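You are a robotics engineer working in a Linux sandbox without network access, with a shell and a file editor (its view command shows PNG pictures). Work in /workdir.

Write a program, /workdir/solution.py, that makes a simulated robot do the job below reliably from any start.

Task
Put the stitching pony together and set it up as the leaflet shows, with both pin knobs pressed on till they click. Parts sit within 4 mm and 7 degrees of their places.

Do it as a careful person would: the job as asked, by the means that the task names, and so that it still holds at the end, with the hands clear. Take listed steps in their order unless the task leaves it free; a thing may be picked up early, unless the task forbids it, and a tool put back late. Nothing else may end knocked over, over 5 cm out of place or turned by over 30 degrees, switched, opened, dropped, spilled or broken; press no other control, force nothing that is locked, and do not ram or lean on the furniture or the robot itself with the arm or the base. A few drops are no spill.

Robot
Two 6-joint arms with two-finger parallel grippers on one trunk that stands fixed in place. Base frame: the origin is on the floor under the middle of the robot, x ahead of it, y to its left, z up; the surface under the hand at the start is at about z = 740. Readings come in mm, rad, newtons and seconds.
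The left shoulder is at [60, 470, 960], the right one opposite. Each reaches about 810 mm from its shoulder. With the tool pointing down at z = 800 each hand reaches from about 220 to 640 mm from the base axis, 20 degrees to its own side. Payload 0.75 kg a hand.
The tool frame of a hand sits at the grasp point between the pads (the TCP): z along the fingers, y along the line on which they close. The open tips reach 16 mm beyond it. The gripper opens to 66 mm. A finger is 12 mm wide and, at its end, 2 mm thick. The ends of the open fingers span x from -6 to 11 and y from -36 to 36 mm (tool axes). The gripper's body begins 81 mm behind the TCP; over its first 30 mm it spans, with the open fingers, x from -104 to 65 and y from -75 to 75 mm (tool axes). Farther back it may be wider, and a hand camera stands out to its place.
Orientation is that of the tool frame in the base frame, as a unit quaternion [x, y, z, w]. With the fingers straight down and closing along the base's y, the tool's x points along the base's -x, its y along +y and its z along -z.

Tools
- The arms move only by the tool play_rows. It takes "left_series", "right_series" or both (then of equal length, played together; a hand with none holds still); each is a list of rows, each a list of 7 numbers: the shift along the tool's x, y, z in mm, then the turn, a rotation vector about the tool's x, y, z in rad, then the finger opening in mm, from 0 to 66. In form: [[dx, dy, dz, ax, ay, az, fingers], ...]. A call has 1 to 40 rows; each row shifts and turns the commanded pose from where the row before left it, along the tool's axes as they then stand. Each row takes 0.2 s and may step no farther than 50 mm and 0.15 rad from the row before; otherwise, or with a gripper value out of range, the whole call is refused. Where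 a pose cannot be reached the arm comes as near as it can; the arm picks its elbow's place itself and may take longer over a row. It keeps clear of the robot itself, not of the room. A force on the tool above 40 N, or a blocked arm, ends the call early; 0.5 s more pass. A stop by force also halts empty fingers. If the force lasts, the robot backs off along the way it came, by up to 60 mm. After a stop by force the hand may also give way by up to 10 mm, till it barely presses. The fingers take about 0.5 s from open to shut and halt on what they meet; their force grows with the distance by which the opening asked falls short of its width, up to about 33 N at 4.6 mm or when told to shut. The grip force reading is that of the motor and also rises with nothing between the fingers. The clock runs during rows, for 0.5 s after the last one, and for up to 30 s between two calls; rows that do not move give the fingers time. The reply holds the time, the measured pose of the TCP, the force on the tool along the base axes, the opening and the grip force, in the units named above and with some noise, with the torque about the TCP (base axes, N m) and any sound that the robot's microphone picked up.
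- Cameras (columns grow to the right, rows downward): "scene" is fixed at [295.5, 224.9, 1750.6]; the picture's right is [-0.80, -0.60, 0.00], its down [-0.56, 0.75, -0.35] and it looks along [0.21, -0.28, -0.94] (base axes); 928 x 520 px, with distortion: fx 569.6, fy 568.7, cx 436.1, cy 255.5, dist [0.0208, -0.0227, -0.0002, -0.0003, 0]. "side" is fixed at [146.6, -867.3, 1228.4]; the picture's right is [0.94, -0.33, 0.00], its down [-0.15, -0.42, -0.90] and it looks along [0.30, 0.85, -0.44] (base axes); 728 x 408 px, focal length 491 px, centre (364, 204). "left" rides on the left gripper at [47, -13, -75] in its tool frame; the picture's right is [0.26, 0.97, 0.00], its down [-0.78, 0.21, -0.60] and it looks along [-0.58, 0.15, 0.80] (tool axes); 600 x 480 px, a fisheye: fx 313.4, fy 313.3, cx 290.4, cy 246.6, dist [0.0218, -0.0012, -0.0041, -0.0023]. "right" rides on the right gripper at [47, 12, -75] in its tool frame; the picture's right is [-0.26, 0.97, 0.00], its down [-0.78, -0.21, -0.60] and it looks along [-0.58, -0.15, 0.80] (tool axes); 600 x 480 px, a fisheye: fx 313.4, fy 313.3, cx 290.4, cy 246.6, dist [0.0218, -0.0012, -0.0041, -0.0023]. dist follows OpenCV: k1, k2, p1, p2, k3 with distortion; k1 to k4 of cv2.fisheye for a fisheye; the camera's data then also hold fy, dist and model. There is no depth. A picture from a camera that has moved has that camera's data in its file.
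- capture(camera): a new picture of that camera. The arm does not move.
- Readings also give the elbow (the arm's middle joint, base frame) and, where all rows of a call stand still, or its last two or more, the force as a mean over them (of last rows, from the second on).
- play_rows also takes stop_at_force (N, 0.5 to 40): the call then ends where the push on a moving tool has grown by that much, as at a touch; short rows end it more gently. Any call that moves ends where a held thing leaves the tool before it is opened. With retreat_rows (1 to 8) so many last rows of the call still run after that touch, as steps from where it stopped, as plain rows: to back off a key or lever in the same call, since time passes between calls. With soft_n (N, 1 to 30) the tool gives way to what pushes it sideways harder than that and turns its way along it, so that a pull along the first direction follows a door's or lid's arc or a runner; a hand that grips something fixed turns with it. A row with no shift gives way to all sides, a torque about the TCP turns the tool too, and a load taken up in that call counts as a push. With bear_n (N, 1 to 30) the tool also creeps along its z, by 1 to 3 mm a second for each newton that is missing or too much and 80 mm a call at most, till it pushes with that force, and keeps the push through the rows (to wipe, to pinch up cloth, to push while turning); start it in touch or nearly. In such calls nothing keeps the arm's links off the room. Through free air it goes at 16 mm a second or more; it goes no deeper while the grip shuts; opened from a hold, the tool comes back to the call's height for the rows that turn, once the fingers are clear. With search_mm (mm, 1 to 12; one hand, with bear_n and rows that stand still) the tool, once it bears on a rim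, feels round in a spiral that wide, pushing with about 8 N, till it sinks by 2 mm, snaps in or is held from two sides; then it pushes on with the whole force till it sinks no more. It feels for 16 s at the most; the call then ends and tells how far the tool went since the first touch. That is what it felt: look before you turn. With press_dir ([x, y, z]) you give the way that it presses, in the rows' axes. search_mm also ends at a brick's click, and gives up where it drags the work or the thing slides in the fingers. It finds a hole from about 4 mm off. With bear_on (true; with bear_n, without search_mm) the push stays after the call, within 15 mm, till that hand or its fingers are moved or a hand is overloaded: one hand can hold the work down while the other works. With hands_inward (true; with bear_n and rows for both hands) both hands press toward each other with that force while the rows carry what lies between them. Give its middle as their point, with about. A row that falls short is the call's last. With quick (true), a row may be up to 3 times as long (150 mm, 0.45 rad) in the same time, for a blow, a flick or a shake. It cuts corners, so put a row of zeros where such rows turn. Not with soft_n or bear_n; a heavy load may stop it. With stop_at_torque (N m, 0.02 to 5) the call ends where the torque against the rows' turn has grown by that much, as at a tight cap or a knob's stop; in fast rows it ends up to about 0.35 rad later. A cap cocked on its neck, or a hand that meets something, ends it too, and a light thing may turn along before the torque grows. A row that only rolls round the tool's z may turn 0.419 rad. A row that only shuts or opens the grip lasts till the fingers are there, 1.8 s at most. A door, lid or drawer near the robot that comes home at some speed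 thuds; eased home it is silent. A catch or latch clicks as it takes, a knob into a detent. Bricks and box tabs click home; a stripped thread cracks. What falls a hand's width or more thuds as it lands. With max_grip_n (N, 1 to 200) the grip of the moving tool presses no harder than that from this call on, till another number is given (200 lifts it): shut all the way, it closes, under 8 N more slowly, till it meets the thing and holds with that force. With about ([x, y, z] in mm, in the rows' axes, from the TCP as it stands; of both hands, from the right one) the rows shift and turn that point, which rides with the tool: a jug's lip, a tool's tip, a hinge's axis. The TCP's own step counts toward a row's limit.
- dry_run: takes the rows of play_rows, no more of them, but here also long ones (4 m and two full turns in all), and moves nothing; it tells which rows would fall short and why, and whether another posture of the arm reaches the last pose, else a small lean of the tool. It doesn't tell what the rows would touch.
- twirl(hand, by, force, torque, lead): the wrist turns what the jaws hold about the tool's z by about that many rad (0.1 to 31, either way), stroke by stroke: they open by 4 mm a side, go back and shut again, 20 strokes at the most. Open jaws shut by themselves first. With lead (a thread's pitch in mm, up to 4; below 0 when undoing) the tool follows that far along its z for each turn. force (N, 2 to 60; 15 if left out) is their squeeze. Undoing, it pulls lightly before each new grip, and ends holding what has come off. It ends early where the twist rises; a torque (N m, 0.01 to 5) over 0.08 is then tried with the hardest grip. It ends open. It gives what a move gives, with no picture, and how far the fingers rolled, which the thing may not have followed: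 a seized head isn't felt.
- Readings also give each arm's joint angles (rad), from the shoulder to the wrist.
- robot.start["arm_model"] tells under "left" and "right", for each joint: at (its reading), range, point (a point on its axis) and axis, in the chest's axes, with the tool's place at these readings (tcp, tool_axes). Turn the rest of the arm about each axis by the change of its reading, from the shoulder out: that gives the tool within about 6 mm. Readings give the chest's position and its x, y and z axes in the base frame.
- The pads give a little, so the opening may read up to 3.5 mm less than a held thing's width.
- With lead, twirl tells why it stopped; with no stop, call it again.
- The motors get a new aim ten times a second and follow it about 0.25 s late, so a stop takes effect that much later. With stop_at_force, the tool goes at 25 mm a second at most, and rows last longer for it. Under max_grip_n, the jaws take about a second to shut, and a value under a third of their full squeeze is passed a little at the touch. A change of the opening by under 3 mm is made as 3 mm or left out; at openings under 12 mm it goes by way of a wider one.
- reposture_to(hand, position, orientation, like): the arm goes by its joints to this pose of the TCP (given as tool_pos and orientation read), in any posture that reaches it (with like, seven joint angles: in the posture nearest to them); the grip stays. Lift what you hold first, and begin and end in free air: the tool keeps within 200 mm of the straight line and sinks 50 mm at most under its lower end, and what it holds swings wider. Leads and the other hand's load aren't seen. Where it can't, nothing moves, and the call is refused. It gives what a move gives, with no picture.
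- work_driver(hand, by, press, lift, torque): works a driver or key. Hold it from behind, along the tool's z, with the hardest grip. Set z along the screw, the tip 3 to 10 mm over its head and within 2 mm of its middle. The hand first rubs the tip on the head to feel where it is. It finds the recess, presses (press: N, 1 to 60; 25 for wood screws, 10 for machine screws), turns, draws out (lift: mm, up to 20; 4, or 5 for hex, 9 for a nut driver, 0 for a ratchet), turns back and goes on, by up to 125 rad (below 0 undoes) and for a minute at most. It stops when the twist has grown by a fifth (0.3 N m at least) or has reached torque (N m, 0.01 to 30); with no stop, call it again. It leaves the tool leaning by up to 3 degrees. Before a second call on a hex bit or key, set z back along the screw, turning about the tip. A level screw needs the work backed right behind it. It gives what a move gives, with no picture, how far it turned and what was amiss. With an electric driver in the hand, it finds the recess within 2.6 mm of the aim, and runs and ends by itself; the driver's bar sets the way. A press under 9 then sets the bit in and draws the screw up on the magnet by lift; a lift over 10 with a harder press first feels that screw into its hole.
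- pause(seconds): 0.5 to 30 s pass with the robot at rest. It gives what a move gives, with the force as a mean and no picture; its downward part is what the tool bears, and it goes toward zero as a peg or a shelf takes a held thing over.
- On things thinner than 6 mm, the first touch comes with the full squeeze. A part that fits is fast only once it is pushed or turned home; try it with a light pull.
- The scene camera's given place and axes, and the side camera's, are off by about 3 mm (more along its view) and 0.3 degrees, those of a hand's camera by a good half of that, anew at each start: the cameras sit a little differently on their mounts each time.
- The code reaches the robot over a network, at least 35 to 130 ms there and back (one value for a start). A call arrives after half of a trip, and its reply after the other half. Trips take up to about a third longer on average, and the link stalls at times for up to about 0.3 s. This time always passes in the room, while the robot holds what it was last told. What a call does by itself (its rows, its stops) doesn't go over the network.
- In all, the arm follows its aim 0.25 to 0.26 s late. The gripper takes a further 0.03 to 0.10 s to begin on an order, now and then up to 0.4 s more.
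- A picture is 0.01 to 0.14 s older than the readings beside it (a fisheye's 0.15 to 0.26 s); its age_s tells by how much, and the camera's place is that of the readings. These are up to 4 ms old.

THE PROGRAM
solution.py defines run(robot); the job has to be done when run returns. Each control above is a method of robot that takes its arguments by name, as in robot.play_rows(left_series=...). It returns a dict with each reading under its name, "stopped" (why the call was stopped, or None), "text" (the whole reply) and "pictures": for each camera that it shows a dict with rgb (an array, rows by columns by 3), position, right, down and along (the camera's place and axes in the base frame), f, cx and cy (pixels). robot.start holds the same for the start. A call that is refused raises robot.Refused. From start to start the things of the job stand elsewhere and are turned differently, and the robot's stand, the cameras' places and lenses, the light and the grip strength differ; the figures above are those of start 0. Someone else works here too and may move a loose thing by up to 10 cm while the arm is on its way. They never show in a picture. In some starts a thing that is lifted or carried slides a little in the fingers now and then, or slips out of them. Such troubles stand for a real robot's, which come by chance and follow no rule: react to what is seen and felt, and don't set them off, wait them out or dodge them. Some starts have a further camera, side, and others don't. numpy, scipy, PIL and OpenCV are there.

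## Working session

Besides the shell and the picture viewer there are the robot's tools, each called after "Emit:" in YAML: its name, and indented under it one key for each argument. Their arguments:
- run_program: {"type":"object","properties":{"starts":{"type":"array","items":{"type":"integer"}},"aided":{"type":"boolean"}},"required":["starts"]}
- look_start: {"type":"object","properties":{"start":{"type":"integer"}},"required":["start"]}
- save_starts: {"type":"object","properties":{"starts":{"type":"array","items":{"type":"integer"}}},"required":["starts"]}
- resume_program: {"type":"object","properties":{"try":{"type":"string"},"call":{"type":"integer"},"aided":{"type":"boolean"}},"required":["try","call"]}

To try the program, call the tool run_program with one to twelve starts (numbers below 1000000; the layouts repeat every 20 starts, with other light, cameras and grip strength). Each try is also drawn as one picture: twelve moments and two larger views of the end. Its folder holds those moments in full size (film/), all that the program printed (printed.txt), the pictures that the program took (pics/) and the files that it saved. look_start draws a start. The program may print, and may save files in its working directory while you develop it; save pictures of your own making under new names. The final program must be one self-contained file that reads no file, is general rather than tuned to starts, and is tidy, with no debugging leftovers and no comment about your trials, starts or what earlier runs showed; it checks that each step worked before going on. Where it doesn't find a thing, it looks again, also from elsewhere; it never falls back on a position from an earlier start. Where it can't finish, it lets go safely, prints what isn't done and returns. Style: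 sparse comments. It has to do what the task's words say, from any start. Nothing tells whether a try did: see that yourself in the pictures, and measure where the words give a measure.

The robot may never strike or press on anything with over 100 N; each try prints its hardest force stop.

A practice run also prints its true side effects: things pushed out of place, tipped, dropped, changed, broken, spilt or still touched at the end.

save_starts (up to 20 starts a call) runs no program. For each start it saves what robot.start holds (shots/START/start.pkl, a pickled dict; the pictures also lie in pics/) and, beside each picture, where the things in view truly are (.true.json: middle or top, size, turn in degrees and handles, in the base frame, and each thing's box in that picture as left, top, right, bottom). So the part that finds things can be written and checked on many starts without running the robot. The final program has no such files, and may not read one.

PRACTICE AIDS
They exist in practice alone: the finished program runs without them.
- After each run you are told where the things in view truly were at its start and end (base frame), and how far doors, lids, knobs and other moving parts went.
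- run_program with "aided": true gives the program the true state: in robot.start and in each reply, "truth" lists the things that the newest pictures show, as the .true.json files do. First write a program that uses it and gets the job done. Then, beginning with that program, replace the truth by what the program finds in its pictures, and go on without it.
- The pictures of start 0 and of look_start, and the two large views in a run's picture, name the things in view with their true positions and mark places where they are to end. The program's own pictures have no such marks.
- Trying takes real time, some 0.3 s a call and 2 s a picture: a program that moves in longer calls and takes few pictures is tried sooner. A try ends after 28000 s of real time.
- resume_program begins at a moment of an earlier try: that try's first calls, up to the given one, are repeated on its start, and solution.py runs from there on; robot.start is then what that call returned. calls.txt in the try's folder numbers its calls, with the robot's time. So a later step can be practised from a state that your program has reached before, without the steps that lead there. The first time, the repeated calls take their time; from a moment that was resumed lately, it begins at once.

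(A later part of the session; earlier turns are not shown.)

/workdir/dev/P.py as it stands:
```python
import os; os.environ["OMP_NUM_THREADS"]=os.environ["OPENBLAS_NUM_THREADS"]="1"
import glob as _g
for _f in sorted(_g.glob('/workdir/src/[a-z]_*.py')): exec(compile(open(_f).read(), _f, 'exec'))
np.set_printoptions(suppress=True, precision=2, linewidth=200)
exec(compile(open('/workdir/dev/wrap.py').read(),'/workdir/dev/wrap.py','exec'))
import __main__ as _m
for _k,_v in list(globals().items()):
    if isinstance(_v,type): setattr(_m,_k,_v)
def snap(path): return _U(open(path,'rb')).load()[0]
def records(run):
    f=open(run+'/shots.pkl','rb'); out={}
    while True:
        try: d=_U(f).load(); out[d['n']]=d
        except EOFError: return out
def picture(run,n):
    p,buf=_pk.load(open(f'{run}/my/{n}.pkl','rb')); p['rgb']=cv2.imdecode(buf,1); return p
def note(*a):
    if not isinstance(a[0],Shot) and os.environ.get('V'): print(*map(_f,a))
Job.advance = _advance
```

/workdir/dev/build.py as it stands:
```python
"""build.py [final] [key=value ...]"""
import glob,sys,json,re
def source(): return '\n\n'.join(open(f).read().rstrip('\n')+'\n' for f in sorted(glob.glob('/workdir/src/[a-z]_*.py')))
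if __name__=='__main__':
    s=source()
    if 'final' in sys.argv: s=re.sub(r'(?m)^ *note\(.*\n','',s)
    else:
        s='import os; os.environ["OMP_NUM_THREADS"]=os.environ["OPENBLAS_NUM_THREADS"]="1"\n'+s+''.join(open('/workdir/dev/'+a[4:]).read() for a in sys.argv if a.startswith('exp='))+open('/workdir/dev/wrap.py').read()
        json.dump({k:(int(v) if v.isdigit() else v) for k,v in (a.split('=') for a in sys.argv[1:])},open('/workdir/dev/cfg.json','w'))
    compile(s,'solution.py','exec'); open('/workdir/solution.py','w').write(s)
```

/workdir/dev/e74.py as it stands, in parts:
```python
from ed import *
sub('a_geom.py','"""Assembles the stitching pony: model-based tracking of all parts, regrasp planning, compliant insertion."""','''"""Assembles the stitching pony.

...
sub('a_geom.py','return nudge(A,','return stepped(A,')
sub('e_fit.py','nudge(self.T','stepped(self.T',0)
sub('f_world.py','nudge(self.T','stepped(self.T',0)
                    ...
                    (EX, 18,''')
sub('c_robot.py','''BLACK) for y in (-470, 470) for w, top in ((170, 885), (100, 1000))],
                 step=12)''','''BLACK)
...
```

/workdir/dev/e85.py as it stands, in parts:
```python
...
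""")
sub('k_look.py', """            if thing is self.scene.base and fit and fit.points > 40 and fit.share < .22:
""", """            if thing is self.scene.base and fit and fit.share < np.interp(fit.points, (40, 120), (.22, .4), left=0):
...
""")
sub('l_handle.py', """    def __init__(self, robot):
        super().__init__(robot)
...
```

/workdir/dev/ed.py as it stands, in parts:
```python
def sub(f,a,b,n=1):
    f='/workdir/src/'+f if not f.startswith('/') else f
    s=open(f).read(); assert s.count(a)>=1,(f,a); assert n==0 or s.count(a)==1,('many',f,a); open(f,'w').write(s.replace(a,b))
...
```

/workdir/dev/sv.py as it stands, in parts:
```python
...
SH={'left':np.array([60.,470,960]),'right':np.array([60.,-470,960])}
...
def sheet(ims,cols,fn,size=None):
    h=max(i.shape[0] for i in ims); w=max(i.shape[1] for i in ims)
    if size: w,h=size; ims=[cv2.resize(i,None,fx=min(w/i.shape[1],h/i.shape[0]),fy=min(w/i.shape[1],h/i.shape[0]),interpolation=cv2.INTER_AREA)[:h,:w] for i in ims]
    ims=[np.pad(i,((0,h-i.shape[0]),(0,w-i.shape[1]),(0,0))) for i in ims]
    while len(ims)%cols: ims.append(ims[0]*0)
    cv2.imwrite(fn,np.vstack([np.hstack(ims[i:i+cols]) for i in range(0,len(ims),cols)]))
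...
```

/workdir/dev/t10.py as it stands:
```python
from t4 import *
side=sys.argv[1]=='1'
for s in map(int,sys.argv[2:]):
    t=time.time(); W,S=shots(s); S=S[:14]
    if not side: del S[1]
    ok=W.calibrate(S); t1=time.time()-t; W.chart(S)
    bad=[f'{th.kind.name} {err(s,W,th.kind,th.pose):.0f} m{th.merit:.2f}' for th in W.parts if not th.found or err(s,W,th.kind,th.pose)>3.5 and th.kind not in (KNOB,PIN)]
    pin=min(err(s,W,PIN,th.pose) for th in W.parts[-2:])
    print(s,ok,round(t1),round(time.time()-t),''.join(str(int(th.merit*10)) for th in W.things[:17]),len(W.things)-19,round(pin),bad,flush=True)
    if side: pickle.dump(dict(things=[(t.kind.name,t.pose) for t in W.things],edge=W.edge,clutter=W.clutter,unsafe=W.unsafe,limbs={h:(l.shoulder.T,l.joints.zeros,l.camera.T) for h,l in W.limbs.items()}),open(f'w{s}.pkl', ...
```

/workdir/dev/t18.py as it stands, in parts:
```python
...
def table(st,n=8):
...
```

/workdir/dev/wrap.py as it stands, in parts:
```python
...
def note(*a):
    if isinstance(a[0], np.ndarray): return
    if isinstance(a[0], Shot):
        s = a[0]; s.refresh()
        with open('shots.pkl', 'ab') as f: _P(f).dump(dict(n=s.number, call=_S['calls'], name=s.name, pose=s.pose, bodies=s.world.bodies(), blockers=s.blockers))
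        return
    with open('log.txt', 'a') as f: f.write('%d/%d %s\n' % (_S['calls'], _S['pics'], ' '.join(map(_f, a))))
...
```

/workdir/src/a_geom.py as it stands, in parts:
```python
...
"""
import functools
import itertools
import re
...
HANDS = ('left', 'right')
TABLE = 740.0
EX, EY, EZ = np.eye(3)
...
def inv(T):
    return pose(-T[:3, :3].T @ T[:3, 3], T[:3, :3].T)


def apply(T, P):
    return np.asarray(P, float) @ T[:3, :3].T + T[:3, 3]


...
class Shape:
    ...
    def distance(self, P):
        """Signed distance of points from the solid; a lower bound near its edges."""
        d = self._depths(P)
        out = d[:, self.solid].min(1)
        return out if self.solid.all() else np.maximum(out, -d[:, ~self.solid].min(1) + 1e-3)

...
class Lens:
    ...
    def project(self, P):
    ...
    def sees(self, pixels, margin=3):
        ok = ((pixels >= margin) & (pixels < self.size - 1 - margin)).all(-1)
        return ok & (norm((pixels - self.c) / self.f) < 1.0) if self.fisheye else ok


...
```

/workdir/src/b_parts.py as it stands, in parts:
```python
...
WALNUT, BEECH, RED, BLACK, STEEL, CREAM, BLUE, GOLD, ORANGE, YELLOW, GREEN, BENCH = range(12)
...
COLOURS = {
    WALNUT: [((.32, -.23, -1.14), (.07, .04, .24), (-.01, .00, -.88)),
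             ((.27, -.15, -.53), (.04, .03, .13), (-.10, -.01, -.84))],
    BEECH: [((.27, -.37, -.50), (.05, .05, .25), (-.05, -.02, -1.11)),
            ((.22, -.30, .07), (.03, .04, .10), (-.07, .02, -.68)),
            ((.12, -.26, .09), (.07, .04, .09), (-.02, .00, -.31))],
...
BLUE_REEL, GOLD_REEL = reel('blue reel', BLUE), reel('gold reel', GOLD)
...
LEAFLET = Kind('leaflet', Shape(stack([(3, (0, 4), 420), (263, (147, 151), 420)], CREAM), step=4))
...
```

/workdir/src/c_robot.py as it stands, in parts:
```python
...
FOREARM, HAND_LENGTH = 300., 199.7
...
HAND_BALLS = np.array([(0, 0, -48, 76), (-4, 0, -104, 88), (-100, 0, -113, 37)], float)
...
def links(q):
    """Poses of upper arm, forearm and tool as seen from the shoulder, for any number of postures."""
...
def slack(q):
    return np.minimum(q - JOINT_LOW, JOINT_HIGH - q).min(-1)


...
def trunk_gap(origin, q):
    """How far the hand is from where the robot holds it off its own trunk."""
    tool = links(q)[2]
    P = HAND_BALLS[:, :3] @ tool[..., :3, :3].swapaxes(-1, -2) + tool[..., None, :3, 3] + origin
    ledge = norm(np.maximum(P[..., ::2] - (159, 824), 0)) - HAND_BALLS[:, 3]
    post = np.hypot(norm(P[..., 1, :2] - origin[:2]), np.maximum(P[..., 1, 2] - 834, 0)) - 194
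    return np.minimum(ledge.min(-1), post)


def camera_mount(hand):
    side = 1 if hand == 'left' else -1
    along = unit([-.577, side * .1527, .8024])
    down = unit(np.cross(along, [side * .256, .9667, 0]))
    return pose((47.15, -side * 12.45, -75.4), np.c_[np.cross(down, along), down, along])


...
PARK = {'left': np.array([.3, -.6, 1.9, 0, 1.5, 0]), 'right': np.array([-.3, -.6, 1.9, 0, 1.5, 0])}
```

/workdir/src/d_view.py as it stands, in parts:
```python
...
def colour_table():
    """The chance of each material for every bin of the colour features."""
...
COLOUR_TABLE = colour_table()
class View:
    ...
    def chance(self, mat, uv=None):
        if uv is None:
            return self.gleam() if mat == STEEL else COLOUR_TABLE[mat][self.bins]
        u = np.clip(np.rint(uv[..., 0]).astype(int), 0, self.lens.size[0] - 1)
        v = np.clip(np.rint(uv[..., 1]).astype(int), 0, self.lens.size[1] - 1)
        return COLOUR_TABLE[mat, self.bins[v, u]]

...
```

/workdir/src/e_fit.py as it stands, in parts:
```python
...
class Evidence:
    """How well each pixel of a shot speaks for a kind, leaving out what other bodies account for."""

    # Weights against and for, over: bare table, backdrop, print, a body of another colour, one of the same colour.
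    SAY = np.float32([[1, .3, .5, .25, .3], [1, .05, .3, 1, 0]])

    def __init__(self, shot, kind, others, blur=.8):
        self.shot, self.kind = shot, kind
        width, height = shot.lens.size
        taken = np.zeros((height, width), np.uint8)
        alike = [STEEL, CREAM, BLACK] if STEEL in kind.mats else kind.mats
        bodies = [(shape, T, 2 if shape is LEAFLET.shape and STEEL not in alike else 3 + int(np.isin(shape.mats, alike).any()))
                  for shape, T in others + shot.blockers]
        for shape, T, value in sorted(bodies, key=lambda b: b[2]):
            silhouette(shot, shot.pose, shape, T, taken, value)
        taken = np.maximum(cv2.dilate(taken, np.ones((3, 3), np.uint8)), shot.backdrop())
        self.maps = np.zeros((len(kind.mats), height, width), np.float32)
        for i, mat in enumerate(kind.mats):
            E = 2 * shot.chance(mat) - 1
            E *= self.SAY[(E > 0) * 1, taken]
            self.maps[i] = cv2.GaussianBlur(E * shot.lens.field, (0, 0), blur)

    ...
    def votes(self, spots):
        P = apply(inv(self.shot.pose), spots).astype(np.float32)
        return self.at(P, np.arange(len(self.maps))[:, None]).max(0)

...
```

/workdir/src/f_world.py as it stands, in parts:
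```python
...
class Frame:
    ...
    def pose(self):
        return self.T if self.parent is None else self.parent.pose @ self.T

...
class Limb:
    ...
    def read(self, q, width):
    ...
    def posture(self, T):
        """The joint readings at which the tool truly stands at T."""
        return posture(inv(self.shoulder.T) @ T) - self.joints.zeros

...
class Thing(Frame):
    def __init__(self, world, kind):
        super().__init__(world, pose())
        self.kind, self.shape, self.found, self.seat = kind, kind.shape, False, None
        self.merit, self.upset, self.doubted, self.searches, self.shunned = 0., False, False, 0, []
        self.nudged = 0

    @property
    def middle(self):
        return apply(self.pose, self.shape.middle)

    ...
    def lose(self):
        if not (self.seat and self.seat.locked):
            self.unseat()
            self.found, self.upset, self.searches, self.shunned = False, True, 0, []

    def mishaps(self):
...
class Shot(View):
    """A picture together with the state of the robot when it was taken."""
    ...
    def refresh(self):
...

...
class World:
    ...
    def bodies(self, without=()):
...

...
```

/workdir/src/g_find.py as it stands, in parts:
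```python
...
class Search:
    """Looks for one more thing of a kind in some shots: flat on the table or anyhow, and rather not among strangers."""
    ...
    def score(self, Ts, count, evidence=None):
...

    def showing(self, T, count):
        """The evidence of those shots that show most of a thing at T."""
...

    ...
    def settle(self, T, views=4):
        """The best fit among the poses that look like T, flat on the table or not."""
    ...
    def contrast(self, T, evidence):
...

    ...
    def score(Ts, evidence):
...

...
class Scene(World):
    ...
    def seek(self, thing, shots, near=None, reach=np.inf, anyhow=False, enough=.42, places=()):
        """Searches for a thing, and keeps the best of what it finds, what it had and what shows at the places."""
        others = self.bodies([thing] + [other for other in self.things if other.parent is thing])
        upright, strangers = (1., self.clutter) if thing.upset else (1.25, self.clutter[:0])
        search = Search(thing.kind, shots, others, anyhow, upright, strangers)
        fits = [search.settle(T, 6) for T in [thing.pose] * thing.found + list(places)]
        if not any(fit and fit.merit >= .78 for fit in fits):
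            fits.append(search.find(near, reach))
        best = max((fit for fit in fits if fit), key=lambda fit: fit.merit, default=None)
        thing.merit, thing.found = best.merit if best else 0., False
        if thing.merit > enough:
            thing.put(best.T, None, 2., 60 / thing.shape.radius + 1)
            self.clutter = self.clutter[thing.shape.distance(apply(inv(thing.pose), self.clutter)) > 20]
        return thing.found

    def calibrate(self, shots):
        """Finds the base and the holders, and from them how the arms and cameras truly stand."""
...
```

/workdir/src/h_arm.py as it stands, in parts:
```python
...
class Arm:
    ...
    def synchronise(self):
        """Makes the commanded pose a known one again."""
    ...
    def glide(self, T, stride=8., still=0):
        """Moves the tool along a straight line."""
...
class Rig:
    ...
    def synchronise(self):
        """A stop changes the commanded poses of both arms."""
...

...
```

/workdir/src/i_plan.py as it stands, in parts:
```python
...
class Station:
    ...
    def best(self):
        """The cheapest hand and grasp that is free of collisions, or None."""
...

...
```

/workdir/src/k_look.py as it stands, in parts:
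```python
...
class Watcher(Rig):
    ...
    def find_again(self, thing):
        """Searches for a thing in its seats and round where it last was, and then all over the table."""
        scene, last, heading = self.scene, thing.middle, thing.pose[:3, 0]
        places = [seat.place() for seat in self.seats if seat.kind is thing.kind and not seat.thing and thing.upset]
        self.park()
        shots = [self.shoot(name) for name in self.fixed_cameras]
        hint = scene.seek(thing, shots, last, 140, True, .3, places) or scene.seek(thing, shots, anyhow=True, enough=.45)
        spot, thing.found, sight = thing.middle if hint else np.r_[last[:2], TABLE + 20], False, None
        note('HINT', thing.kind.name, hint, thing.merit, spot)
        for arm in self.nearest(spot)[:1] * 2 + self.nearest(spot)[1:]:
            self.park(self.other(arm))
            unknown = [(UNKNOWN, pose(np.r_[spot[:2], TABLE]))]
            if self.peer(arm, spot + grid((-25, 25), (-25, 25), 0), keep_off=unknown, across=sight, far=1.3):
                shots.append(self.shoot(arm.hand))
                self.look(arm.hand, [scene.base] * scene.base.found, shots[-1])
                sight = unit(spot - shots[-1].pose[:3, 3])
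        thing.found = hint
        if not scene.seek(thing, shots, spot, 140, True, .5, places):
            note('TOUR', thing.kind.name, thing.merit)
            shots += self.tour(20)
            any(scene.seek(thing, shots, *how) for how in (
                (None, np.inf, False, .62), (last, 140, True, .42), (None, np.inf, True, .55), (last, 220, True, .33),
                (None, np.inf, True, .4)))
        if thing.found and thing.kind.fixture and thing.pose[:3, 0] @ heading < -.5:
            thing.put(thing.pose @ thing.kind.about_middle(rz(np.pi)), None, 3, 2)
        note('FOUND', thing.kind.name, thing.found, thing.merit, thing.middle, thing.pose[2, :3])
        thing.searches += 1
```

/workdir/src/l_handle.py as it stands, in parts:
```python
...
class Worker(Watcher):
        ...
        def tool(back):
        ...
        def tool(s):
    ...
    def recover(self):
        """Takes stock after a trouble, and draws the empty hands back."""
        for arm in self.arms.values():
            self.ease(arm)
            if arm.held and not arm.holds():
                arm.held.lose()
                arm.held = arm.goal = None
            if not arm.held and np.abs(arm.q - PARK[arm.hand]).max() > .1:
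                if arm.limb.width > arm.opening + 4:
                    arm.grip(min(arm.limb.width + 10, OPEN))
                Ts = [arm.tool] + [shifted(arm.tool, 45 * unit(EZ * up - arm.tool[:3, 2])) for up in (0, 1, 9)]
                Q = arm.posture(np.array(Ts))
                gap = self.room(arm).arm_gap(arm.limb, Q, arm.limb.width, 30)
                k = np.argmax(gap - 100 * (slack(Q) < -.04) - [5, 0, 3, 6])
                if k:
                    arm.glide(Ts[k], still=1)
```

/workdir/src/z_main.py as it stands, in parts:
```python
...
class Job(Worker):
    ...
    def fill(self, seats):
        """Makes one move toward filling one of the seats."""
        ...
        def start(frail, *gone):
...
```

View /workdir/v/a.png

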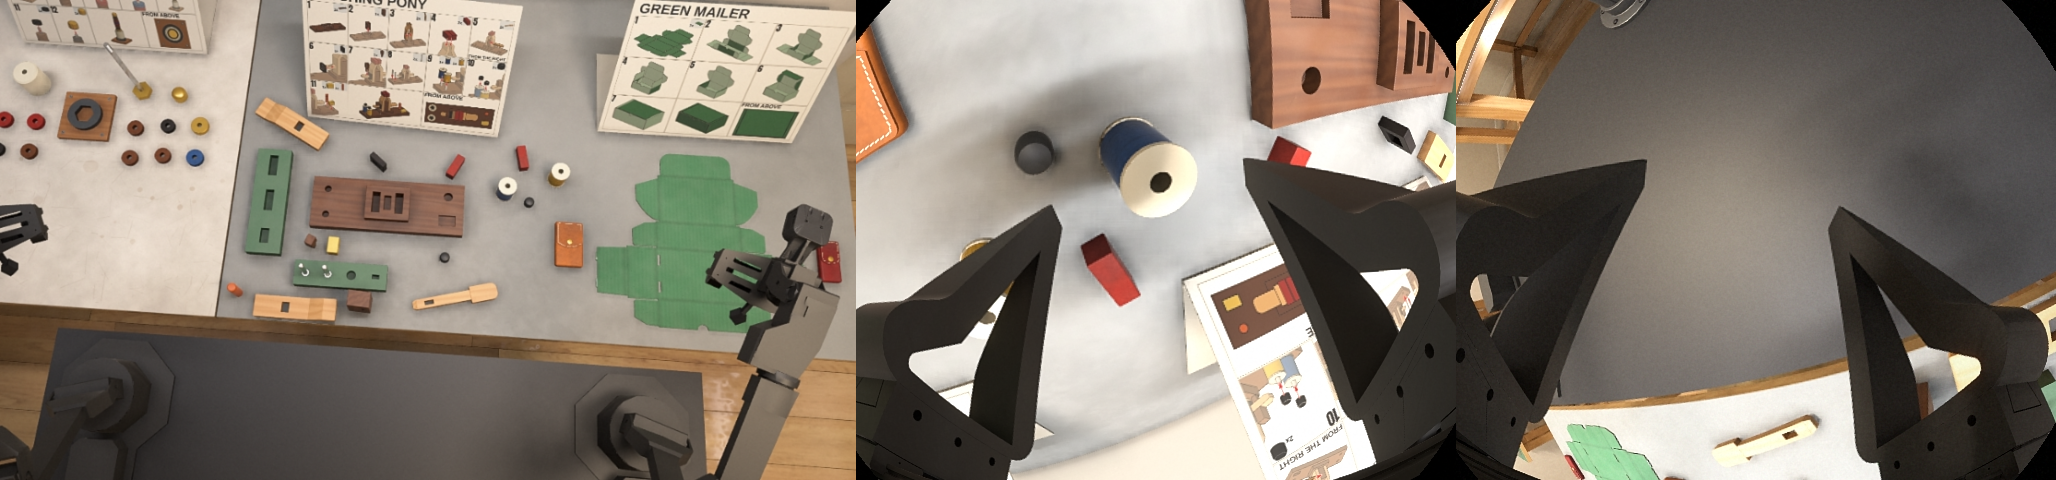

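```bash
cd /workdir/dev; cat > exp_stuck.py <<'EOF'


def run(robot):
    job = Job(robot); arm = job.arms['left']
    note('q', arm.q * 100, arm.tool[:3, 3], slack(arm.q) * 100, trunk_gap(arm.limb.origin, arm.q), robot.start.get('text'))
    job.synchronise()
    for what in (job.recover, job.park, job.park):
        try: what()
        except Trouble as t: note('TROUBLE', t)
        note('q', arm.q * 100, arm.tool[:3, 3], slack(arm.q) * 100, trunk_gap(arm.limb.origin, arm.q))
EOF
python3 build.py exp=exp_stuck.py; grep -n "def strain" -A12 ../src/i_plan.py; grep -n "class Room" -A48 ../src/i_plan.py
```

```text
94:def strain(q, least=.02):
95-    """The cost of postures near the limits, the stretched elbow and the straight wrist."""
96-    room = slack(q)
97-    cost = (np.maximum(.8 - q[..., 2], 0) * 3) ** 2 + (np.maximum(.55 - q[..., 4], 0) * 4) ** 2 + np.maximum(.2 - room, 0) * 4
98-    return np.where(room > least, cost, np.inf)
99-
100-
101-class Station:
102-    """A pose of a thing, with the cost there of each hand, symmetry and grasp."""
103-
104-    def __init__(self, scene, kind, T, room, way=EZ * 30, spare=7., charge=0., seat=None, short=0., grasps=None):
105-        self.scene, self.kind, self.T, self.room, self.way, self.spare = scene, kind, T, room, way, spare
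106-        self.charge, self.seat, self.short, self.grasps = charge, seat, short, grasps or all_grasps(kind)
37:class Room:
38-    """What an arm and its load have to keep clear of."""
39-
40-    def __init__(self, scene, without=(), extra=(), filled=()):
41-        self.extra = list(extra)
42-        self.bodies = scene.bodies(without) + self.extra + [(seat.kind.shape, seat.place()) for seat in filled]
43-        self.clutter = np.vstack([scene.clutter + EZ * z for z in (3, 14)])
44-
45-    def gap(self, shape, Ts, limit, more=()):
46-        out = np.minimum(heights(shape, Ts), limit)
47-        for body, T in self.bodies + list(more):
48-            out = np.minimum(out, gaps(shape, Ts, body, T, limit))
49-        for k in np.flatnonzero(heights(shape, Ts) < 18 + limit) if len(self.clutter) else ():
50-            near = self.clutter[norm(self.clutter - apply(Ts[k], shape.middle)) < shape.radius + limit]
51-            if len(near):
52-                out[k] = min(out[k], shape.distance(apply(inv(Ts[k]), near)).min())
53-        return out
54-
55-    def arm_gap(self, limb, q, opening, limit):
56-        """Clearance at each posture; the fingers may come closer to things than the rest."""
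57-        upper, fore, tools = (limb.shoulder.T @ T for T in links(q + limb.joints.zeros))
58-        fixed = [(PLATFORM, pose())]
59-        return np.min([self.gap(shape, Ts, limit, fixed) for shape, Ts in finger_poses(tools, opening)] + [
60-            self.gap(PALM, tools, limit + 3, fixed) - 3, self.gap(FORE_LINK, fore, limit + 10, fixed) - 10] + [
61-            gaps(UPPER_LINK, upper, shape, T, limit + 10) - 10 for shape, T in self.extra] + [trunk_gap(limb.origin, q)], 0)
62-
63-
64-class Grasps:
65-    """Ways to pinch a thing: tool poses in its frame, their widths and drawbacks, and the clearance that they need."""
66-
67-    def __init__(self, T, width, cost, margin=-1.5):
68-        self.T, self.width, self.cost, self.margin = np.array(T), np.array(width), np.array(cost), margin
69-
70-
71-@functools.cache
72-def all_grasps(kind, frail=False):
73-    """The sound grasps of a kind, or those by the very tips that just serve to fetch it from afar."""
74-    rows, spots = [], grid((-1, 3, 7), 0, (13, 16, 19)) if frail else grid(3, 0, (3, 12))
75-    for axis, width, middles in kind.pinches:
76-        for y, a, spot in itertools.product((axis, -axis), np.arange(48) * np.pi / 24, spots):
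77-            z = rot(axis * a) @ np.roll(axis, 1)
78-            R = np.c_[np.cross(y, z), y, z]
79-            rows += [(pose(middle - R @ spot, R), width) for middle in middles]
80-    G, width, shape = np.array([row[0] for row in rows]), np.array([row[1] for row in rows]), kind.shape
81-    pad = grid((-1, 3, 7), (-1, 1), (-4, 2, 7, 11, 15))[None].repeat(len(G), 0)
82-    pad[:, :, 1] *= width[:, None] / 2 - (1.2 if frail else 2.2)
83-    pad = pad @ G[:, :3, :3].transpose(0, 2, 1) + G[:, None, :3, 3]
84-    cover = (shape.distance(pad.reshape(-1, 3)) < 0).reshape(len(G), -1).mean(1)
85-    keep = (cover > (.12 if frail else .3)) & (gaps(PALM, G, shape, pose(), 8) > 6)
```

Emit:
resume_program:
  try: "058_start221"
  call: 45

```text
start 221: the program ran to its end; ended at 127 s after 7 calls; force stops 0; side effects: none; picture: runs/061_start221/film.png
truly, at the start (base frame, mm): stitching pony base middle [485.0, 5.0, 761.0], turned -90.0 degrees; spacer block middle [273.0, 44.0, 781.0], turned -3.0 degrees; pony jaw middle [257.0, 176.0, 754.0], turned 90.0 degrees; leather jaw cover middle [615.0, -276.0, 751.0], turned 101.0 degrees; pony jaw middle [663.0, 229.0, 749.0], turned -118.0 degrees; leather jaw cover middle [586.0, -133.0, 751.0], turned -118.0 degrees; draw bar middle [301.0, -146.0, 747.0], turned -75.0 degrees; leather washer middle [583.0, 32.0, 757.0], turned -40.0 degrees; wedge middle [391.0, 155.0, 768.0], turned 68.0 degrees; reel pin middle [330.0, 162.0, 785.0], turned -90.0 degrees; thread reel middle [576.0, -351.0, 764.0], turned -3.0 degrees; reel pin middle [330.0, 116.0, 785.0], turned -90.0 degrees; thread reel middle [536.0, -242.0, 764.0], turned 95.0 degrees; needle case middle [282.0, 298.0, 771.0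], turned -78.0 degrees; beeswax block middle [392.0, 112.0, 752.0], turned 177.0 degrees; pin knob middle [517.0, -294.0, 749.0], turned 77.0 degrees
truly, at the end (base frame, mm): stitching pony base middle [485.0, 5.0, 761.0], turned -90.0 degrees; spacer block middle [273.0, 44.0, 781.0], turned -3.0 degrees; pony jaw middle [257.0, 176.0, 754.0], turned 90.0 degrees; leather jaw cover middle [615.0, -276.0, 751.0], turned 101.0 degrees; pony jaw middle [663.0, 229.0, 749.0], turned -118.0 degrees; leather jaw cover middle [586.0, -133.0, 751.0], turned -118.0 degrees; draw bar middle [301.0, -146.0, 747.0], turned -75.0 degrees; leather washer middle [583.0, 32.0, 757.0], turned -40.0 degrees; wedge middle [391.0, 155.0, 768.0], turned 68.0 degrees; reel pin middle [330.0, 162.0, 785.0], turned -90.0 degrees; thread reel middle [576.0, -351.0, 764.0], turned -3.0 degrees; reel pin middle [330.0, 116.0, 785.0], turned -90.0 degrees; thread reel middle [536.0, -242.0, 764.0], turned 95.0 degrees; needle case middle [282.0, 298.0, 771.0], turned -78.0 degrees; beeswax block middle [392.0, 112.0, 752.0], turned 177.0 degrees; pin knob middle [517.0, -294.0, 749.0], turned 77.0 degrees
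```

```bash
cd /workdir; cat runs/061_start221/log.txt | cut -c1-900
```

```text
0/0 q [-197.3 65.9 113.8 22.2 157.5 -169.8] [-87.0 12.5 903.7] 47.49 49.26 t: 116.1|left_tool_pos: [-87.0, 12.5, 903.7]|left_orientation: [0.147, 0.976, 0.082, 0.136]|left_contact_force: [1.9, 4.8, -1.1]|left_wrist_torque: [-0.19, -0.18, -0.05]|left_gripper_width: 66.0|left_grasp_force: 0.0|left_joint angles: [1.974, 0.66, 0.0, 1.138, -0.222, 1.574, 1.698]|left_elbow: [-29.9, 257.9, 1161.1]|left hand out of reach, approached as far as the arm can: row 13 (row 13: the arm would meet the robot's body; short by 14.0 mm and 0.087 rad)|right_tool_pos: [284.0, -540.2, 1132.3]|right_orientation: [0.15, 0.974, -0.025, 0.17]|right_contact_force: [-0.8, 0.2, -0.8]|right_wrist_torque: [-0.01, -0.05, 0.05]|right_gripper_width: 66.0|right_grasp_force: 0.1|right_joint angles: [-0.305, -0.606, 0.0, 1.908, 0.002, 1.496, 0.002]|right_elbow: [-56.1, -433.1, 1241.0]|left joints allow a turn about the tool'
1/0   TEXT None (the left wrist leant on something, up to 29 N hardest press of base, trunk or arm so far: 39 N stops so far: 1)
2/0   TEXT None (hardest press of base, trunk or arm so far: 39 N stops so far: 1)
3/0   TEXT None (left hand out of reach, approached as far as the arm can: row 3 (row 3: the arm would meet the robot's body; short by 7.0 mm and 0.0 rad) hardest press of base, trunk or arm so far: 39 N stops so far: 1)
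4/0   TEXT None (hardest press of base, trunk or arm so far: 39 N stops so far: 1)
5/0   TEXT None (hardest press of base, trunk or arm so far: 39 N stops so far: 1)
5/0 TROUBLE the left arm was held back
5/0 q [-197.3 65.9 111.3 21.5 160.0 -169.8] [-88.6 11.5 911.0] 45.03 56.65
5/0   way left 1 24 1 1
6/0   TEXT None (hardest press of base, trunk or arm so far: 39 N stops so far: 1)
6/0 travel left miss [7.1 0.1 4.4 -6.3 -3.2 7.1]
7/0   TEXT None (hardest press of base, trunk or arm so far: 39 N stops so far: 1)
7/0 q [30.7 -60.0 190.5 -0.6 149.7 0.7] [285.2 540.0 1131.8] 55.32 252.95
7/0 q [30.7 -60.0 190.5 -0.6 149.7 0.7] [285.2 540.0 1131.8] 55.32 252.95
7/0 == end cpu 1.51 t 126.80
```

```bash
cd /workdir/dev; cat > t57.py <<'EOF'
from sv import *
rows=[]
for run in sorted(os.path.dirname(d) for d in glob.glob('/workdir/runs/0[3-5]*/my')):
    try: R=records(run)
    except Exception: continue
    for n,d in R.items():
        if d['name'] in HANDS:
            T=d['pose']@inv(camera_mount(d['name'])); P=apply(T,HAND_BALLS[:,:3]); k=(P[:,0]-HAND_BALLS[:,3]).argmin()
            rows.append(((P[:,0]-HAND_BALLS[:,3]).min(),*P[k],*apply(T,-EZ*HAND_LENGTH),os.path.basename(run),n))
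rows.sort(); a=np.array([r[0] for r in rows]); print(len(a),np.percentile(a,[0,.1,.5,1,2,5,10,50]))
for r in rows[:14]: print(np.array(r[:7]),r[7:])
q=np.array([-1.973,.659,1.138,.222,1.575,-1.698]); T=links(q)[2]; T[:3,3]+=SH['left']; print(apply(T,HAND_BALLS[:,:3]),apply(T,-EZ*HAND_LENGTH))
EOF
python3 t57.py; grep -l -i "leant" ../runs/*/log.txt | head -20
```

```text
19531 [-12.42 110.73 154.70 166.50 173.45 193.10 218.83 376.35]
[ -12.42   75.58  137.40  978.60   19.58   93.05 1042.41] ('049_start131', 194)
[  53.12  141.12    2.87  961.33   83.62   45.56 1024.94] ('043_start107', 243)
[  81.48  169.48   -3.98  995.34  149.27  -52.06 1075.68] ('045_start121', 71)
[ 81.71 169.71  14.88 944.80  86.48 -10.93 984.55] ('048_start125', 294)
[ 82.01 170.01  14.83 945.06  86.78 -11.00 984.82] ('048_start125', 292)
[ 82.19 170.19  14.75 945.27  86.91 -11.01 984.94] ('048_start125', 290)
[ 82.50 170.50  14.06 946.22  87.13 -11.45 985.87] ('048_start125', 288)
[ 82.66 170.66  13.80 946.20  87.31 -11.57 986.00] ('048_start125', 286)
[  90.34  178.34  105.92  967.54   99.78   75.56 1013.16] ('051_start139', 296)
[  90.49  178.49  105.38  966.57   99.90   75.26 1012.30] ('051_start139', 294)
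[  90.52  178.52  105.97  970.28   99.98   75.45 1015.84] ('051_start139', 300)
[  90.53  178.53  106.07  969.22  100.00   75.54 1014.78] ('051_start139', 298)
[  90.59  178.59  105.25  966.48   99.99   75.24 1012.26] ('051_start139', 292)
[  92.18  180.18 -129.24  969.39  114.55 -100.74 1033.08] ('043_start102', 277)
[[-100.81    6.65  949.37]
 [-113.36   -1.25 1003.52]
 [ -27.71  -32.09 1035.28]] [-144.78  -11.39 1093.43]
../runs/061_start221/log.txt
```

```bash
cd /workdir/dev; cat > t58.py <<'EOF'
from sv import *
import P as PP, sys
run=glob.glob('/workdir/runs/060_start221')[0]; job=snap(f'{run}/snap34.pkl'); W=job.scene
print([(t.kind.name,round(t.merit,2)) for t in W.things])
S=[]
names=['scene','side']+['left']*6+['right']*6
for n,name in enumerate(names,1):
    p=picture(run,n); s=Shot(W,name,p)
    if name in HANDS:
        l=W.limbs[name]; T=s.nominal@inv(camera_mount(name)); T[:3,3]-=l.origin
        for h in HANDS: W.limbs[h].read(posture(T) if h==name else PARK[h],66.)
        s.refresh()
    S.append(s)
th=[t for t in W.parts if t.kind is GOLD_REEL][0]
T=pose((576,-351,740))
ims=[]
for s in S:
    uv=s.lens.project(apply(inv(s.pose),np.array([[576,-351,764.]])))[0]
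    if s.lens.sees(uv[None])[0]:
        u,v=uv.astype(int); r=30; pad=lambda a: np.pad(a,((r,r),(r,r))+((0,0),)*(a.ndim-2))[v:v+2*r,u:u+2*r]
        a=cv2.resize(pad(s.rgb[:,:,::-1]),(240,240),interpolation=cv2.INTER_CUBIC)
        b=cv2.resize(np.uint8(255*np.dstack([pad(s.chance(m)) for m in (CREAM,YELLOW,GOLD)])),(240,240),interpolation=cv2.INTER_NEAREST)
        ims.append(np.vstack([a,b]))
sheet(ims,len(ims),'/workdir/v/a.png')
for label in ('new','old'):
    if label=='old':
        COLOURS[GOLD]=COLOURS[GOLD][:1]; PP.COLOUR_TABLE[:]=colour_table()
    out=[]
    for k in range(6):
        th.found=False; ok=W.seek(th,S,enough=.42); out.append((round(th.merit,2),tuple(th.middle.round()) if ok else None))
    print(label,out)
    se=Search(th.kind,S,W.bodies([th]),False,1.25,W.clutter[:0]); f=se.settle(T); print(' at truth',f.merit,f.share,se.score(T[None],se.count), sum(e.votes(np.array([[576,-351,764.]])) for e in se.evidence))
EOF
python3 t58.py
```

```text
[('base', np.float64(0.92)), ('rack', np.float64(0.82)), ('pin tray', np.float64(0.78)), ('draw bar', np.float64(0.86)), ('jaw', np.float64(0.88)), ('jaw', np.float64(0.76)), ('spacer', np.float64(0.83)), ('cover', np.float64(0.92)), ('cover', np.float64(0.91)), ('blue reel', np.float64(0.81)), ('gold reel', np.float64(0.39)), ('needle case', np.float64(0.93)), ('beeswax', np.float64(0.93)), ('wedge', np.float64(0.8)), ('washer', np.float64(0.88)), ('knob', np.float64(0.78)), ('knob', np.float64(0.81)), ('reel pin', 0.0), ('reel pin', 0.0), ('leaflet', 0.0), ('leaflet', 0.0)]
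new [(np.float64(0.44), (np.float64(579.0), np.float64(-348.0), np.float64(765.0))), (np.float64(0.0), None), (np.float64(0.19), None), (np.float64(0.38), None), (np.float64(0.38), None), (np.float64(0.06), None)]
 at truth 0.39684294378635143 0.7909083862102162 [3990.01] [2.03]
old [(np.float64(0.0), None), (np.float64(0.0), None), (np.float64(0.39), None), (0.0, None), (np.float64(0.38), None), (np.float64(0.4), None)]
 at truth 0.394044500920379 0.7627168657134986 [4123.67] [2.03]
```

View /workdir/v/a.png

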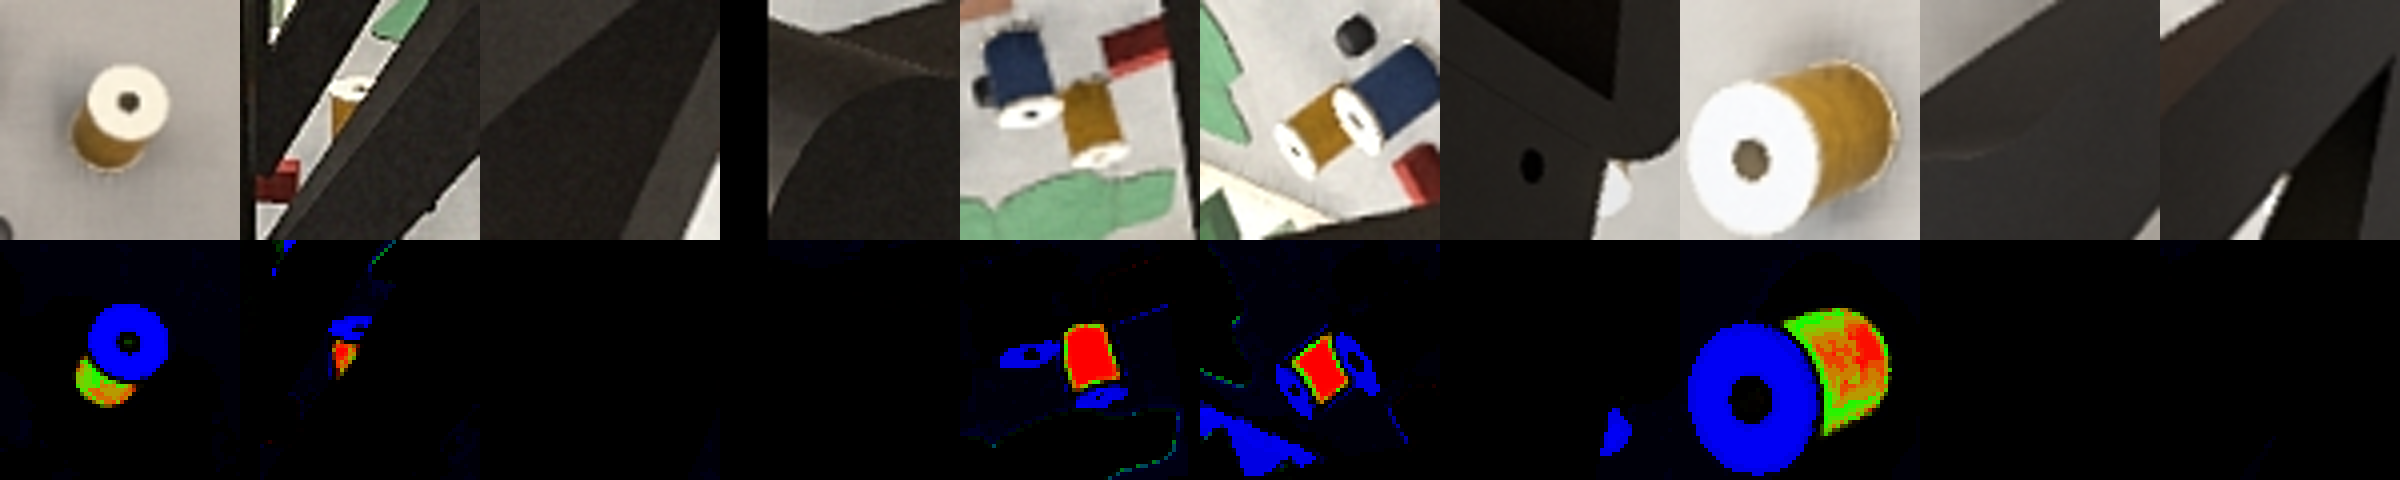

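```bash
cd /workdir/dev; cat > t59.py <<'EOF'
exec(open('t58.py').read().split("ims=[]")[0])
se=Search(th.kind,S,W.bodies([th]),False,1.25,W.clutter[:0]); f=se.settle(T)
ev=se.showing(f.T,4); print(f.merit,f.share,se.contrast(f.T,ev),se.contrast(f.T,se.evidence),[S.index(e.shot) for e in ev])
for k,e in enumerate(se.evidence): print(k,e.fill(f.T))
out=[]
for k in range(6):
    th.found=False; ok=W.seek(th,S,enough=.42); out.append((round(float(th.merit),2),ok))
print(out)
EOF
python3 t59.py 2>&1 | tail -17; grep -n "Evidence(" ../src/*.py; cat t4.py | head -30
```

```text
[('base', np.float64(0.92)), ('rack', np.float64(0.82)), ('pin tray', np.float64(0.78)), ('draw bar', np.float64(0.86)), ('jaw', np.float64(0.88)), ('jaw', np.float64(0.76)), ('spacer', np.float64(0.83)), ('cover', np.float64(0.92)), ('cover', np.float64(0.91)), ('blue reel', np.float64(0.81)), ('gold reel', np.float64(0.39)), ('needle case', np.float64(0.93)), ('beeswax', np.float64(0.93)), ('wedge', np.float64(0.8)), ('washer', np.float64(0.88)), ('knob', np.float64(0.78)), ('knob', np.float64(0.81)), ('reel pin', 0.0), ('reel pin', 0.0), ('leaflet', 0.0), ('leaflet', 0.0)]
0.36761131367827926 0.7815811554592299 0.9718624 0.17034312 [6, 10, 0, 7]
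0 [ 216.59 1400.66 -884.23 1002.88]
1 [-156.92  781.01 -281.21 1214.94]
2 [-632.59  632.59 -311.11 1208.16]
3 [-633.90  633.90 -300.96 1204.78]
4 [-148.91  148.91 -169.24 1202.58]
5 [ -70.98   70.98  -22.85 1210.27]
6 [ 687.09 1606.11 -741.25 1194.10]
7 [ 139.76 1261.89 -610.63 1188.74]
8 [-112.40  112.40 -217.31 1139.60]
9 [-496.78  644.77 -278.60 1171.91]
10 [  267.83  1527.03 -1056.41  1030.13]
11 [-465.26  465.26 -233.33  933.32]
12 [  11.52  413.88 -334.21  889.00]
13 [-598.19  598.19 -289.17 1157.16]
[(0.37, False), (0.37, False), (0.39, False), (0.02, False), (0.37, False), (0.38, False)]
../src/f_world.py:256:        evidence, stiffness = Evidence(shot, thing.kind, self.bodies([thing]), 1 + haze / 25), np.linalg.inv(cov)
../src/g_find.py:25:        self.evidence = [Evidence(shot, kind, others) for shot in shots]
../src/g_find.py:156:    coarse, fine = ([Evidence(shot, LEAFLET, others, blur) for shot in shots] for blur in (2., .8))
from t2 import *
NAMES={'pony jaw':JAW,'spacer block':SPACER,'leather jaw cover':COVER,'draw bar':BAR,'leather washer':WASHER,'wedge':WEDGE,'reel pin':PIN,'pin knob':KNOB,'needle case':NEEDLE_CASE,'beeswax block':WAX}
def err(s,W,kind,T):
    off=W.things[0].pose[:2,3]-truth(s)[0]['centre'][:2]
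    c=[np.array(t['centre'])+np.r_[off,0] for t in truth(s) if NAMES.get(t['name'])is kind or 'reel' in kind.name and kind is not PIN and t['name']=='thread reel']
    return min([norm(apply(T,kind.shape.middle)-p) for p in c] or [-1])
def show(s,W,kind,f): return f and f'[{err(s,W,kind,f.T):.0f} s{f.share:.2f} c{f.contrast:.2f} n{f.points} at {apply(f.T,kind.shape.middle).round()}]' or '-'
if __name__=='__main__':
  for s in map(int,sys.argv[1:]):
    W,S,out,z0=boot(s); print('start',s)
    for f in find_leaflets(S[:2],W.bodies()):
        if f.mark>30: W.add(LEAFLET).put(f.T)
    for kind in (JAW,JAW,BAR,SPACER,COVER,COVER,BLUE_REEL,GOLD_REEL,NEEDLE_CASE,WAX,WEDGE,WASHER,KNOB,KNOB):
        t=time.time(); F=Search(kind,S,W.bodies()).find()
        print(f'  {kind.name:12s} {time.time()-t:.1f}s',show(s,W,kind,F))
        if F: W.add(kind).put(F[0].T)
  sheet([draw(shot,W.bodies()) for shot in S[2:14]],4,'../v/a.png',(480,384))
```

```bash
cd /workdir/dev; head -20 ../src/a_geom.py; cat > e94.py <<'EOF'
from ed import *
sub('e_fit.py', """    # Weights against and for, over: bare table, backdrop, print, a body of another colour, one of the same colour.
    SAY = np.float32([[1, .3, .5, .25, .3], [1, .05, .3, 1, 0]])
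""", """    # Weights against and for, over: bare table, backdrop, print, another thing, the robot, a body of the same colour.
    SAY = np.float32([[1, .3, .5, .25, 0, .3], [1, .05, .3, 1, 1, 0]])
""")
sub('e_fit.py', """        bodies = [(shape, T, 2 if shape is LEAFLET.shape and STEEL not in alike else 3 + int(np.isin(shape.mats, alike).any()))
                  for shape, T in others + shot.blockers]
""", """        bodies = [(shape, T, 2 if shape is LEAFLET.shape and STEEL not in alike else 5 if np.isin(shape.mats, alike).any() else k)
                  for k, group in ((3, others), (4, shot.blockers)) for shape, T in group]
""")
sub('c_robot.py', '''    """How far the hand is from where the robot holds it off its own trunk."""''',
 '''    """How far the hand is from where the robot holds it off its own trunk, and from getting behind the shoulders."""''')
sub('c_robot.py', """    return np.minimum(ledge.min(-1), post)
""", """    return np.minimum(np.minimum(ledge, P[..., 0] - HAND_BALLS[:, 3]).min(-1), post)
""")
sub('f_world.py', """        self.nudged = 0

    @property
    def middle""", """        self.nudged, self.lead = 0, (.1, np.array([480, 0, TABLE]))

    @property
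    def middle""")
sub('f_world.py', """            self.found, self.upset, self.searches, self.shunned = False, True, 0, []
""", """            self.found, self.upset, self.searches, self.shunned, self.lead = False, True, 0, [], (.1, self.middle)
""")
sub('g_find.py', """            self.clutter = self.clutter[thing.shape.distance(apply(inv(thing.pose), self.clutter)) > 20]
        return""", """            self.clutter = self.clutter[thing.shape.distance(apply(inv(thing.pose), self.clutter)) > 20]
        elif thing.merit > thing.lead[0]:
            thing.lead = thing.merit, apply(best.T, thing.shape.middle)
        return""")
sub('k_look.py', '''        """Searches for a thing in its seats and round where it last was, and then all over the table."""
        scene, last, heading = self.scene, thing.middle, thing.pose[:3, 0]
''', '''        """Searches for a thing in its seats, round where it last was or seemed to show, and then all over the table."""
        scene, heading = self.scene, thing.pose[:3, 0] * thing.upset
        last = thing.middle if thing.upset and thing.searches % 2 == 0 else thing.lead[1]
''')
sub('l_handle.py', """                if k:
                    arm.glide(Ts[k], still=1)
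""", """                if k:
                    with contextlib.suppress(Trouble):
                        arm.glide(Ts[k], still=1)
""")
sub('a_geom.py', "import functools\n", "import contextlib\nimport functools\n")
EOF
PYTHONPATH=. python3 e94.py; sed -i 's/^th=\[t for/[t.__dict__.setdefault("lead",(.1,np.zeros(3))) for t in W.things]\nth=[t for/' t58.py; python3 t59.py 2>&1 | tail -16; awk 'length > 130' ../src/*.py | grep -v "note(" | head
```

```text
"""Assembles the stitching pony.

One Kalman filter holds the poses of the parts and the errors of arms and cameras; fitting the parts' models to the
pictures feeds it. Job.advance takes the leaflet's steps in order: it plans a chain of grasps to the next empty seat,
feeds the part in, measures how it sits, and mends whatever has come out of place.
"""
import functools
import itertools
import re

import cv2
import numpy as np
from scipy.sparse.csgraph import dijkstra
from scipy.spatial import ConvexHull, KDTree
from scipy.spatial.transform import Rotation

DEG = np.pi / 180
HANDS = ('left', 'right')
TABLE = 740.0
EX, EY, EZ = np.eye(3)
0.49916189200332495 0.7916728788644193 0.73853636 0.3958859 [6, 12, 1, 7]
0 [  94.91 1577.74 -893.53 1005.32]
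1 [ 180.16  608.59 -115.90 1214.26]
2 [  -0.98    0.98  -25.16 1208.93]
3 [  -1.84    1.84  -51.91 1204.05]
4 [-120.03  120.03 -160.07 1202.18]
5 [ -69.14   69.14  -21.80 1209.80]
6 [ 714.13 1630.47 -747.47 1192.75]
7 [ 124.20 1283.25 -737.75 1189.35]
8 [-104.71  104.71  -83.44 1142.32]
9 [  59.79   59.79   29.22 1174.26]
10 [   0.98 1664.90 -912.67 1030.94]
11 [  0.00   0.00   0.00 942.77]
12 [ 142.70  402.78 -380.54  879.99]
13 [   0.00    0.00    0.00 1158.00]
[(0.63, True), (0.58, True), (0.59, True), (0.58, True), (0.57, True), (0.39, False)]
```

```bash
cd /workdir/dev; cp /tmp/a1.txt /tmp/a1_old.txt; cp /tmp/a2.txt /tmp/a2_old.txt; (python3 t10.py 1 0 1 2 3 4 5 6 7 8 9 > /tmp/a1.txt 2>&1 &) ; python3 t10.py 1 10 11 12 13 14 15 16 17 18 19 > /tmp/a2.txt 2>&1; sleep 25; cat /tmp/a1.txt /tmp/a2.txt
```

```text
0 True 9 35 87788579977988888 2 1 []
1 True 11 32 78878778977998889 2 1 []
2 True 8 24 98778988977987787 2 1 []
3 True 9 27 98788788977988888 2 1 []
4 True 8 31 87787889977888899 2 2 []
5 True 8 24 88778989977878798 2 1 []
6 True 9 27 98897889977988898 2 1 []
7 True 8 26 97888889877988888 3 1 []
8 True 8 25 97798889977988898 2 1 []
9 True 8 26 98788989876988889 2 1 []
10 True 8 25 98888889877888897 2 1 []
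11 True 9 27 87688888977988888 2 1 []
12 True 9 27 87678889977978889 2 1 []
13 True 8 24 88788889877988899 2 1 []
14 True 8 26 98787889977988888 2 1 []
15 True 9 30 98797889987988898 2 1 []
16 True 8 24 98798889977988889 2 1 []
17 True 8 23 88888888977987998 2 1 []
18 True 10 28 78788989877988898 3 1 []
19 True 8 26 87788789987888888 2 1 []
```

```bash
cd /workdir/dev; cat exp_drop.py; (python3 t10.py 0 0 1 2 3 4 5 6 7 8 9 > /tmp/a1.txt 2>&1 &) ; python3 t10.py 0 10 11 12 13 14 15 16 17 18 19 > /tmp/a2.txt 2>&1; sleep 25; cat /tmp/a1.txt /tmp/a2.txt
```

```text
import os as _o
_START = int(_o.getcwd().split('start')[-1])
_winit = Worker.__init__
def _winit2(self, robot):
    _winit(self, robot)
    if _START >= 1000:
        _CFG['seats'] = 8
        if _START % 4 == 2: self.steps = [self.steps[k] for k in (6, 7, 8, 9, 0, 1, 2, 3, 4, 5)]
    self.dropped = set()
Worker.__init__ = _winit2
_deliver = Worker.deliver
def _deliver2(self, arm):
    thing = arm.held
    if _START >= 1000 and thing not in self.dropped and arm.goal and arm.goal.seat and thing is not self.scene.base:
        self.dropped.add(thing)
        T = shifted(arm.tool, (arm.goal.T[:3, 3] - thing.pose[:3, 3]) * [1, 1, 0] * RNG.uniform(.2, .6) + EZ * 40)
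        self.go(arm, arm.posture(T))
        note('PLAN DROP', thing.kind.name, thing.middle)
        arm.grip(min(arm.hold + 15, OPEN)); arm.grip(0.)
        raise Trouble('dropped on purpose')
    return _deliver(self, arm)
Worker.deliver = _deliver2
0 True 8 35 87788589977988888 3 1 []
1 True 7 30 88778678977998888 2 1 []
2 True 7 24 98779888977887779 2 1 []
3 True 8 27 88788788877988888 2 1 []
4 True 7 32 87787589887988898 2 2 ['jaw 7 m0.58']
5 True 7 22 88778889877878898 2 1 []
6 True 8 34 98897489977988898 2 2 []
7 True 7 27 97888889876988888 3 1 []
8 True 7 24 97788889977988889 3 1 []
9 True 7 23 98788889876988889 1 1 []
10 True 7 22 98888889887988887 2 1 []
11 True 8 27 87687888977987888 2 1 []
12 True 8 26 88678888977978888 2 1 []
13 True 8 32 88788689977988899 2 2 ['jaw 22 m0.64']
14 True 7 29 98787888977988889 1 1 []
15 True 9 28 98797889987988888 2 1 []
16 True 7 22 98788889877988889 1 1 []
17 True 7 24 88888888977987998 2 1 []
18 True 8 26 88788889877987898 3 1 []
19 True 7 26 87788789977888889 2 1 []
```

```bash
cd /workdir/dev; sed -i 's#_g.glob(.\/workdir\/src\/\[a-z\]_\*.py.)#_g.glob(os.environ.get("SRC","/workdir/src")+"/[a-z]_*.py")#' P.py; head -3 P.py; (SRC=/tmp/src_bak15 python3 t10.py 0 4 13 6 4 13 6 4 13 6 4 13 6 4 13 > /tmp/a1.txt 2>&1 &) ; python3 t10.py 0 4 13 6 4 13 6 4 13 6 4 13 6 4 13 > /tmp/a2.txt 2>&1; sleep 30; echo old; cat /tmp/a1.txt; echo new; cat /tmp/a2.txt
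```

```text
import os; os.environ["OMP_NUM_THREADS"]=os.environ["OPENBLAS_NUM_THREADS"]="1"
import glob as _g
for _f in sorted(_g.glob(os.environ.get("SRC","/workdir/src")+"/[a-z]_*.py")): exec(compile(open(_f).read(), _f, 'exec'))
old
4 True 7 23 87787789887988898 2 2 []
13 True 7 22 88788889977988899 2 2 []
6 True 8 32 98887489977887998 2 2 []
4 True 7 26 87787789877988898 2 2 []
13 True 7 24 88788889877987899 2 2 []
6 True 8 29 98897889977887898 2 1 []
4 True 7 29 87787789977988898 2 2 []
13 True 7 24 88788889987987899 2 2 []
6 True 8 26 98897889977888898 2 1 []
4 True 7 27 87787889977888898 2 2 []
13 True 7 23 88788889977988899 2 2 []
6 True 8 33 98897489977887998 2 2 []
4 True 7 29 87787889877988898 2 2 []
13 True 7 22 88788788977988899 2 2 []
new
4 True 7 23 87787788977988898 2 2 []
13 True 7 22 88788889977988899 2 2 []
6 True 7 24 97897889977987999 2 1 []
4 True 7 23 87787789987988898 2 2 []
13 True 7 23 88788889977987899 2 2 []
6 True 8 29 98897889977888899 2 1 []
4 True 7 29 87787789877888898 2 2 []
13 True 7 25 88788889877988899 2 2 []
6 True 9 35 98897489977888898 1 2 []
4 True 7 30 87787589877988898 2 2 ['jaw 7 m0.58']
13 True 7 29 88788689877988899 2 2 []
6 True 8 33 98897589987887898 2 2 ['jaw 40 m0.51']
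4 True 7 30 87787589977888897 2 2 ['jaw 7 m0.58']
13 True 7 23 88788888977988899 2 2 []
```

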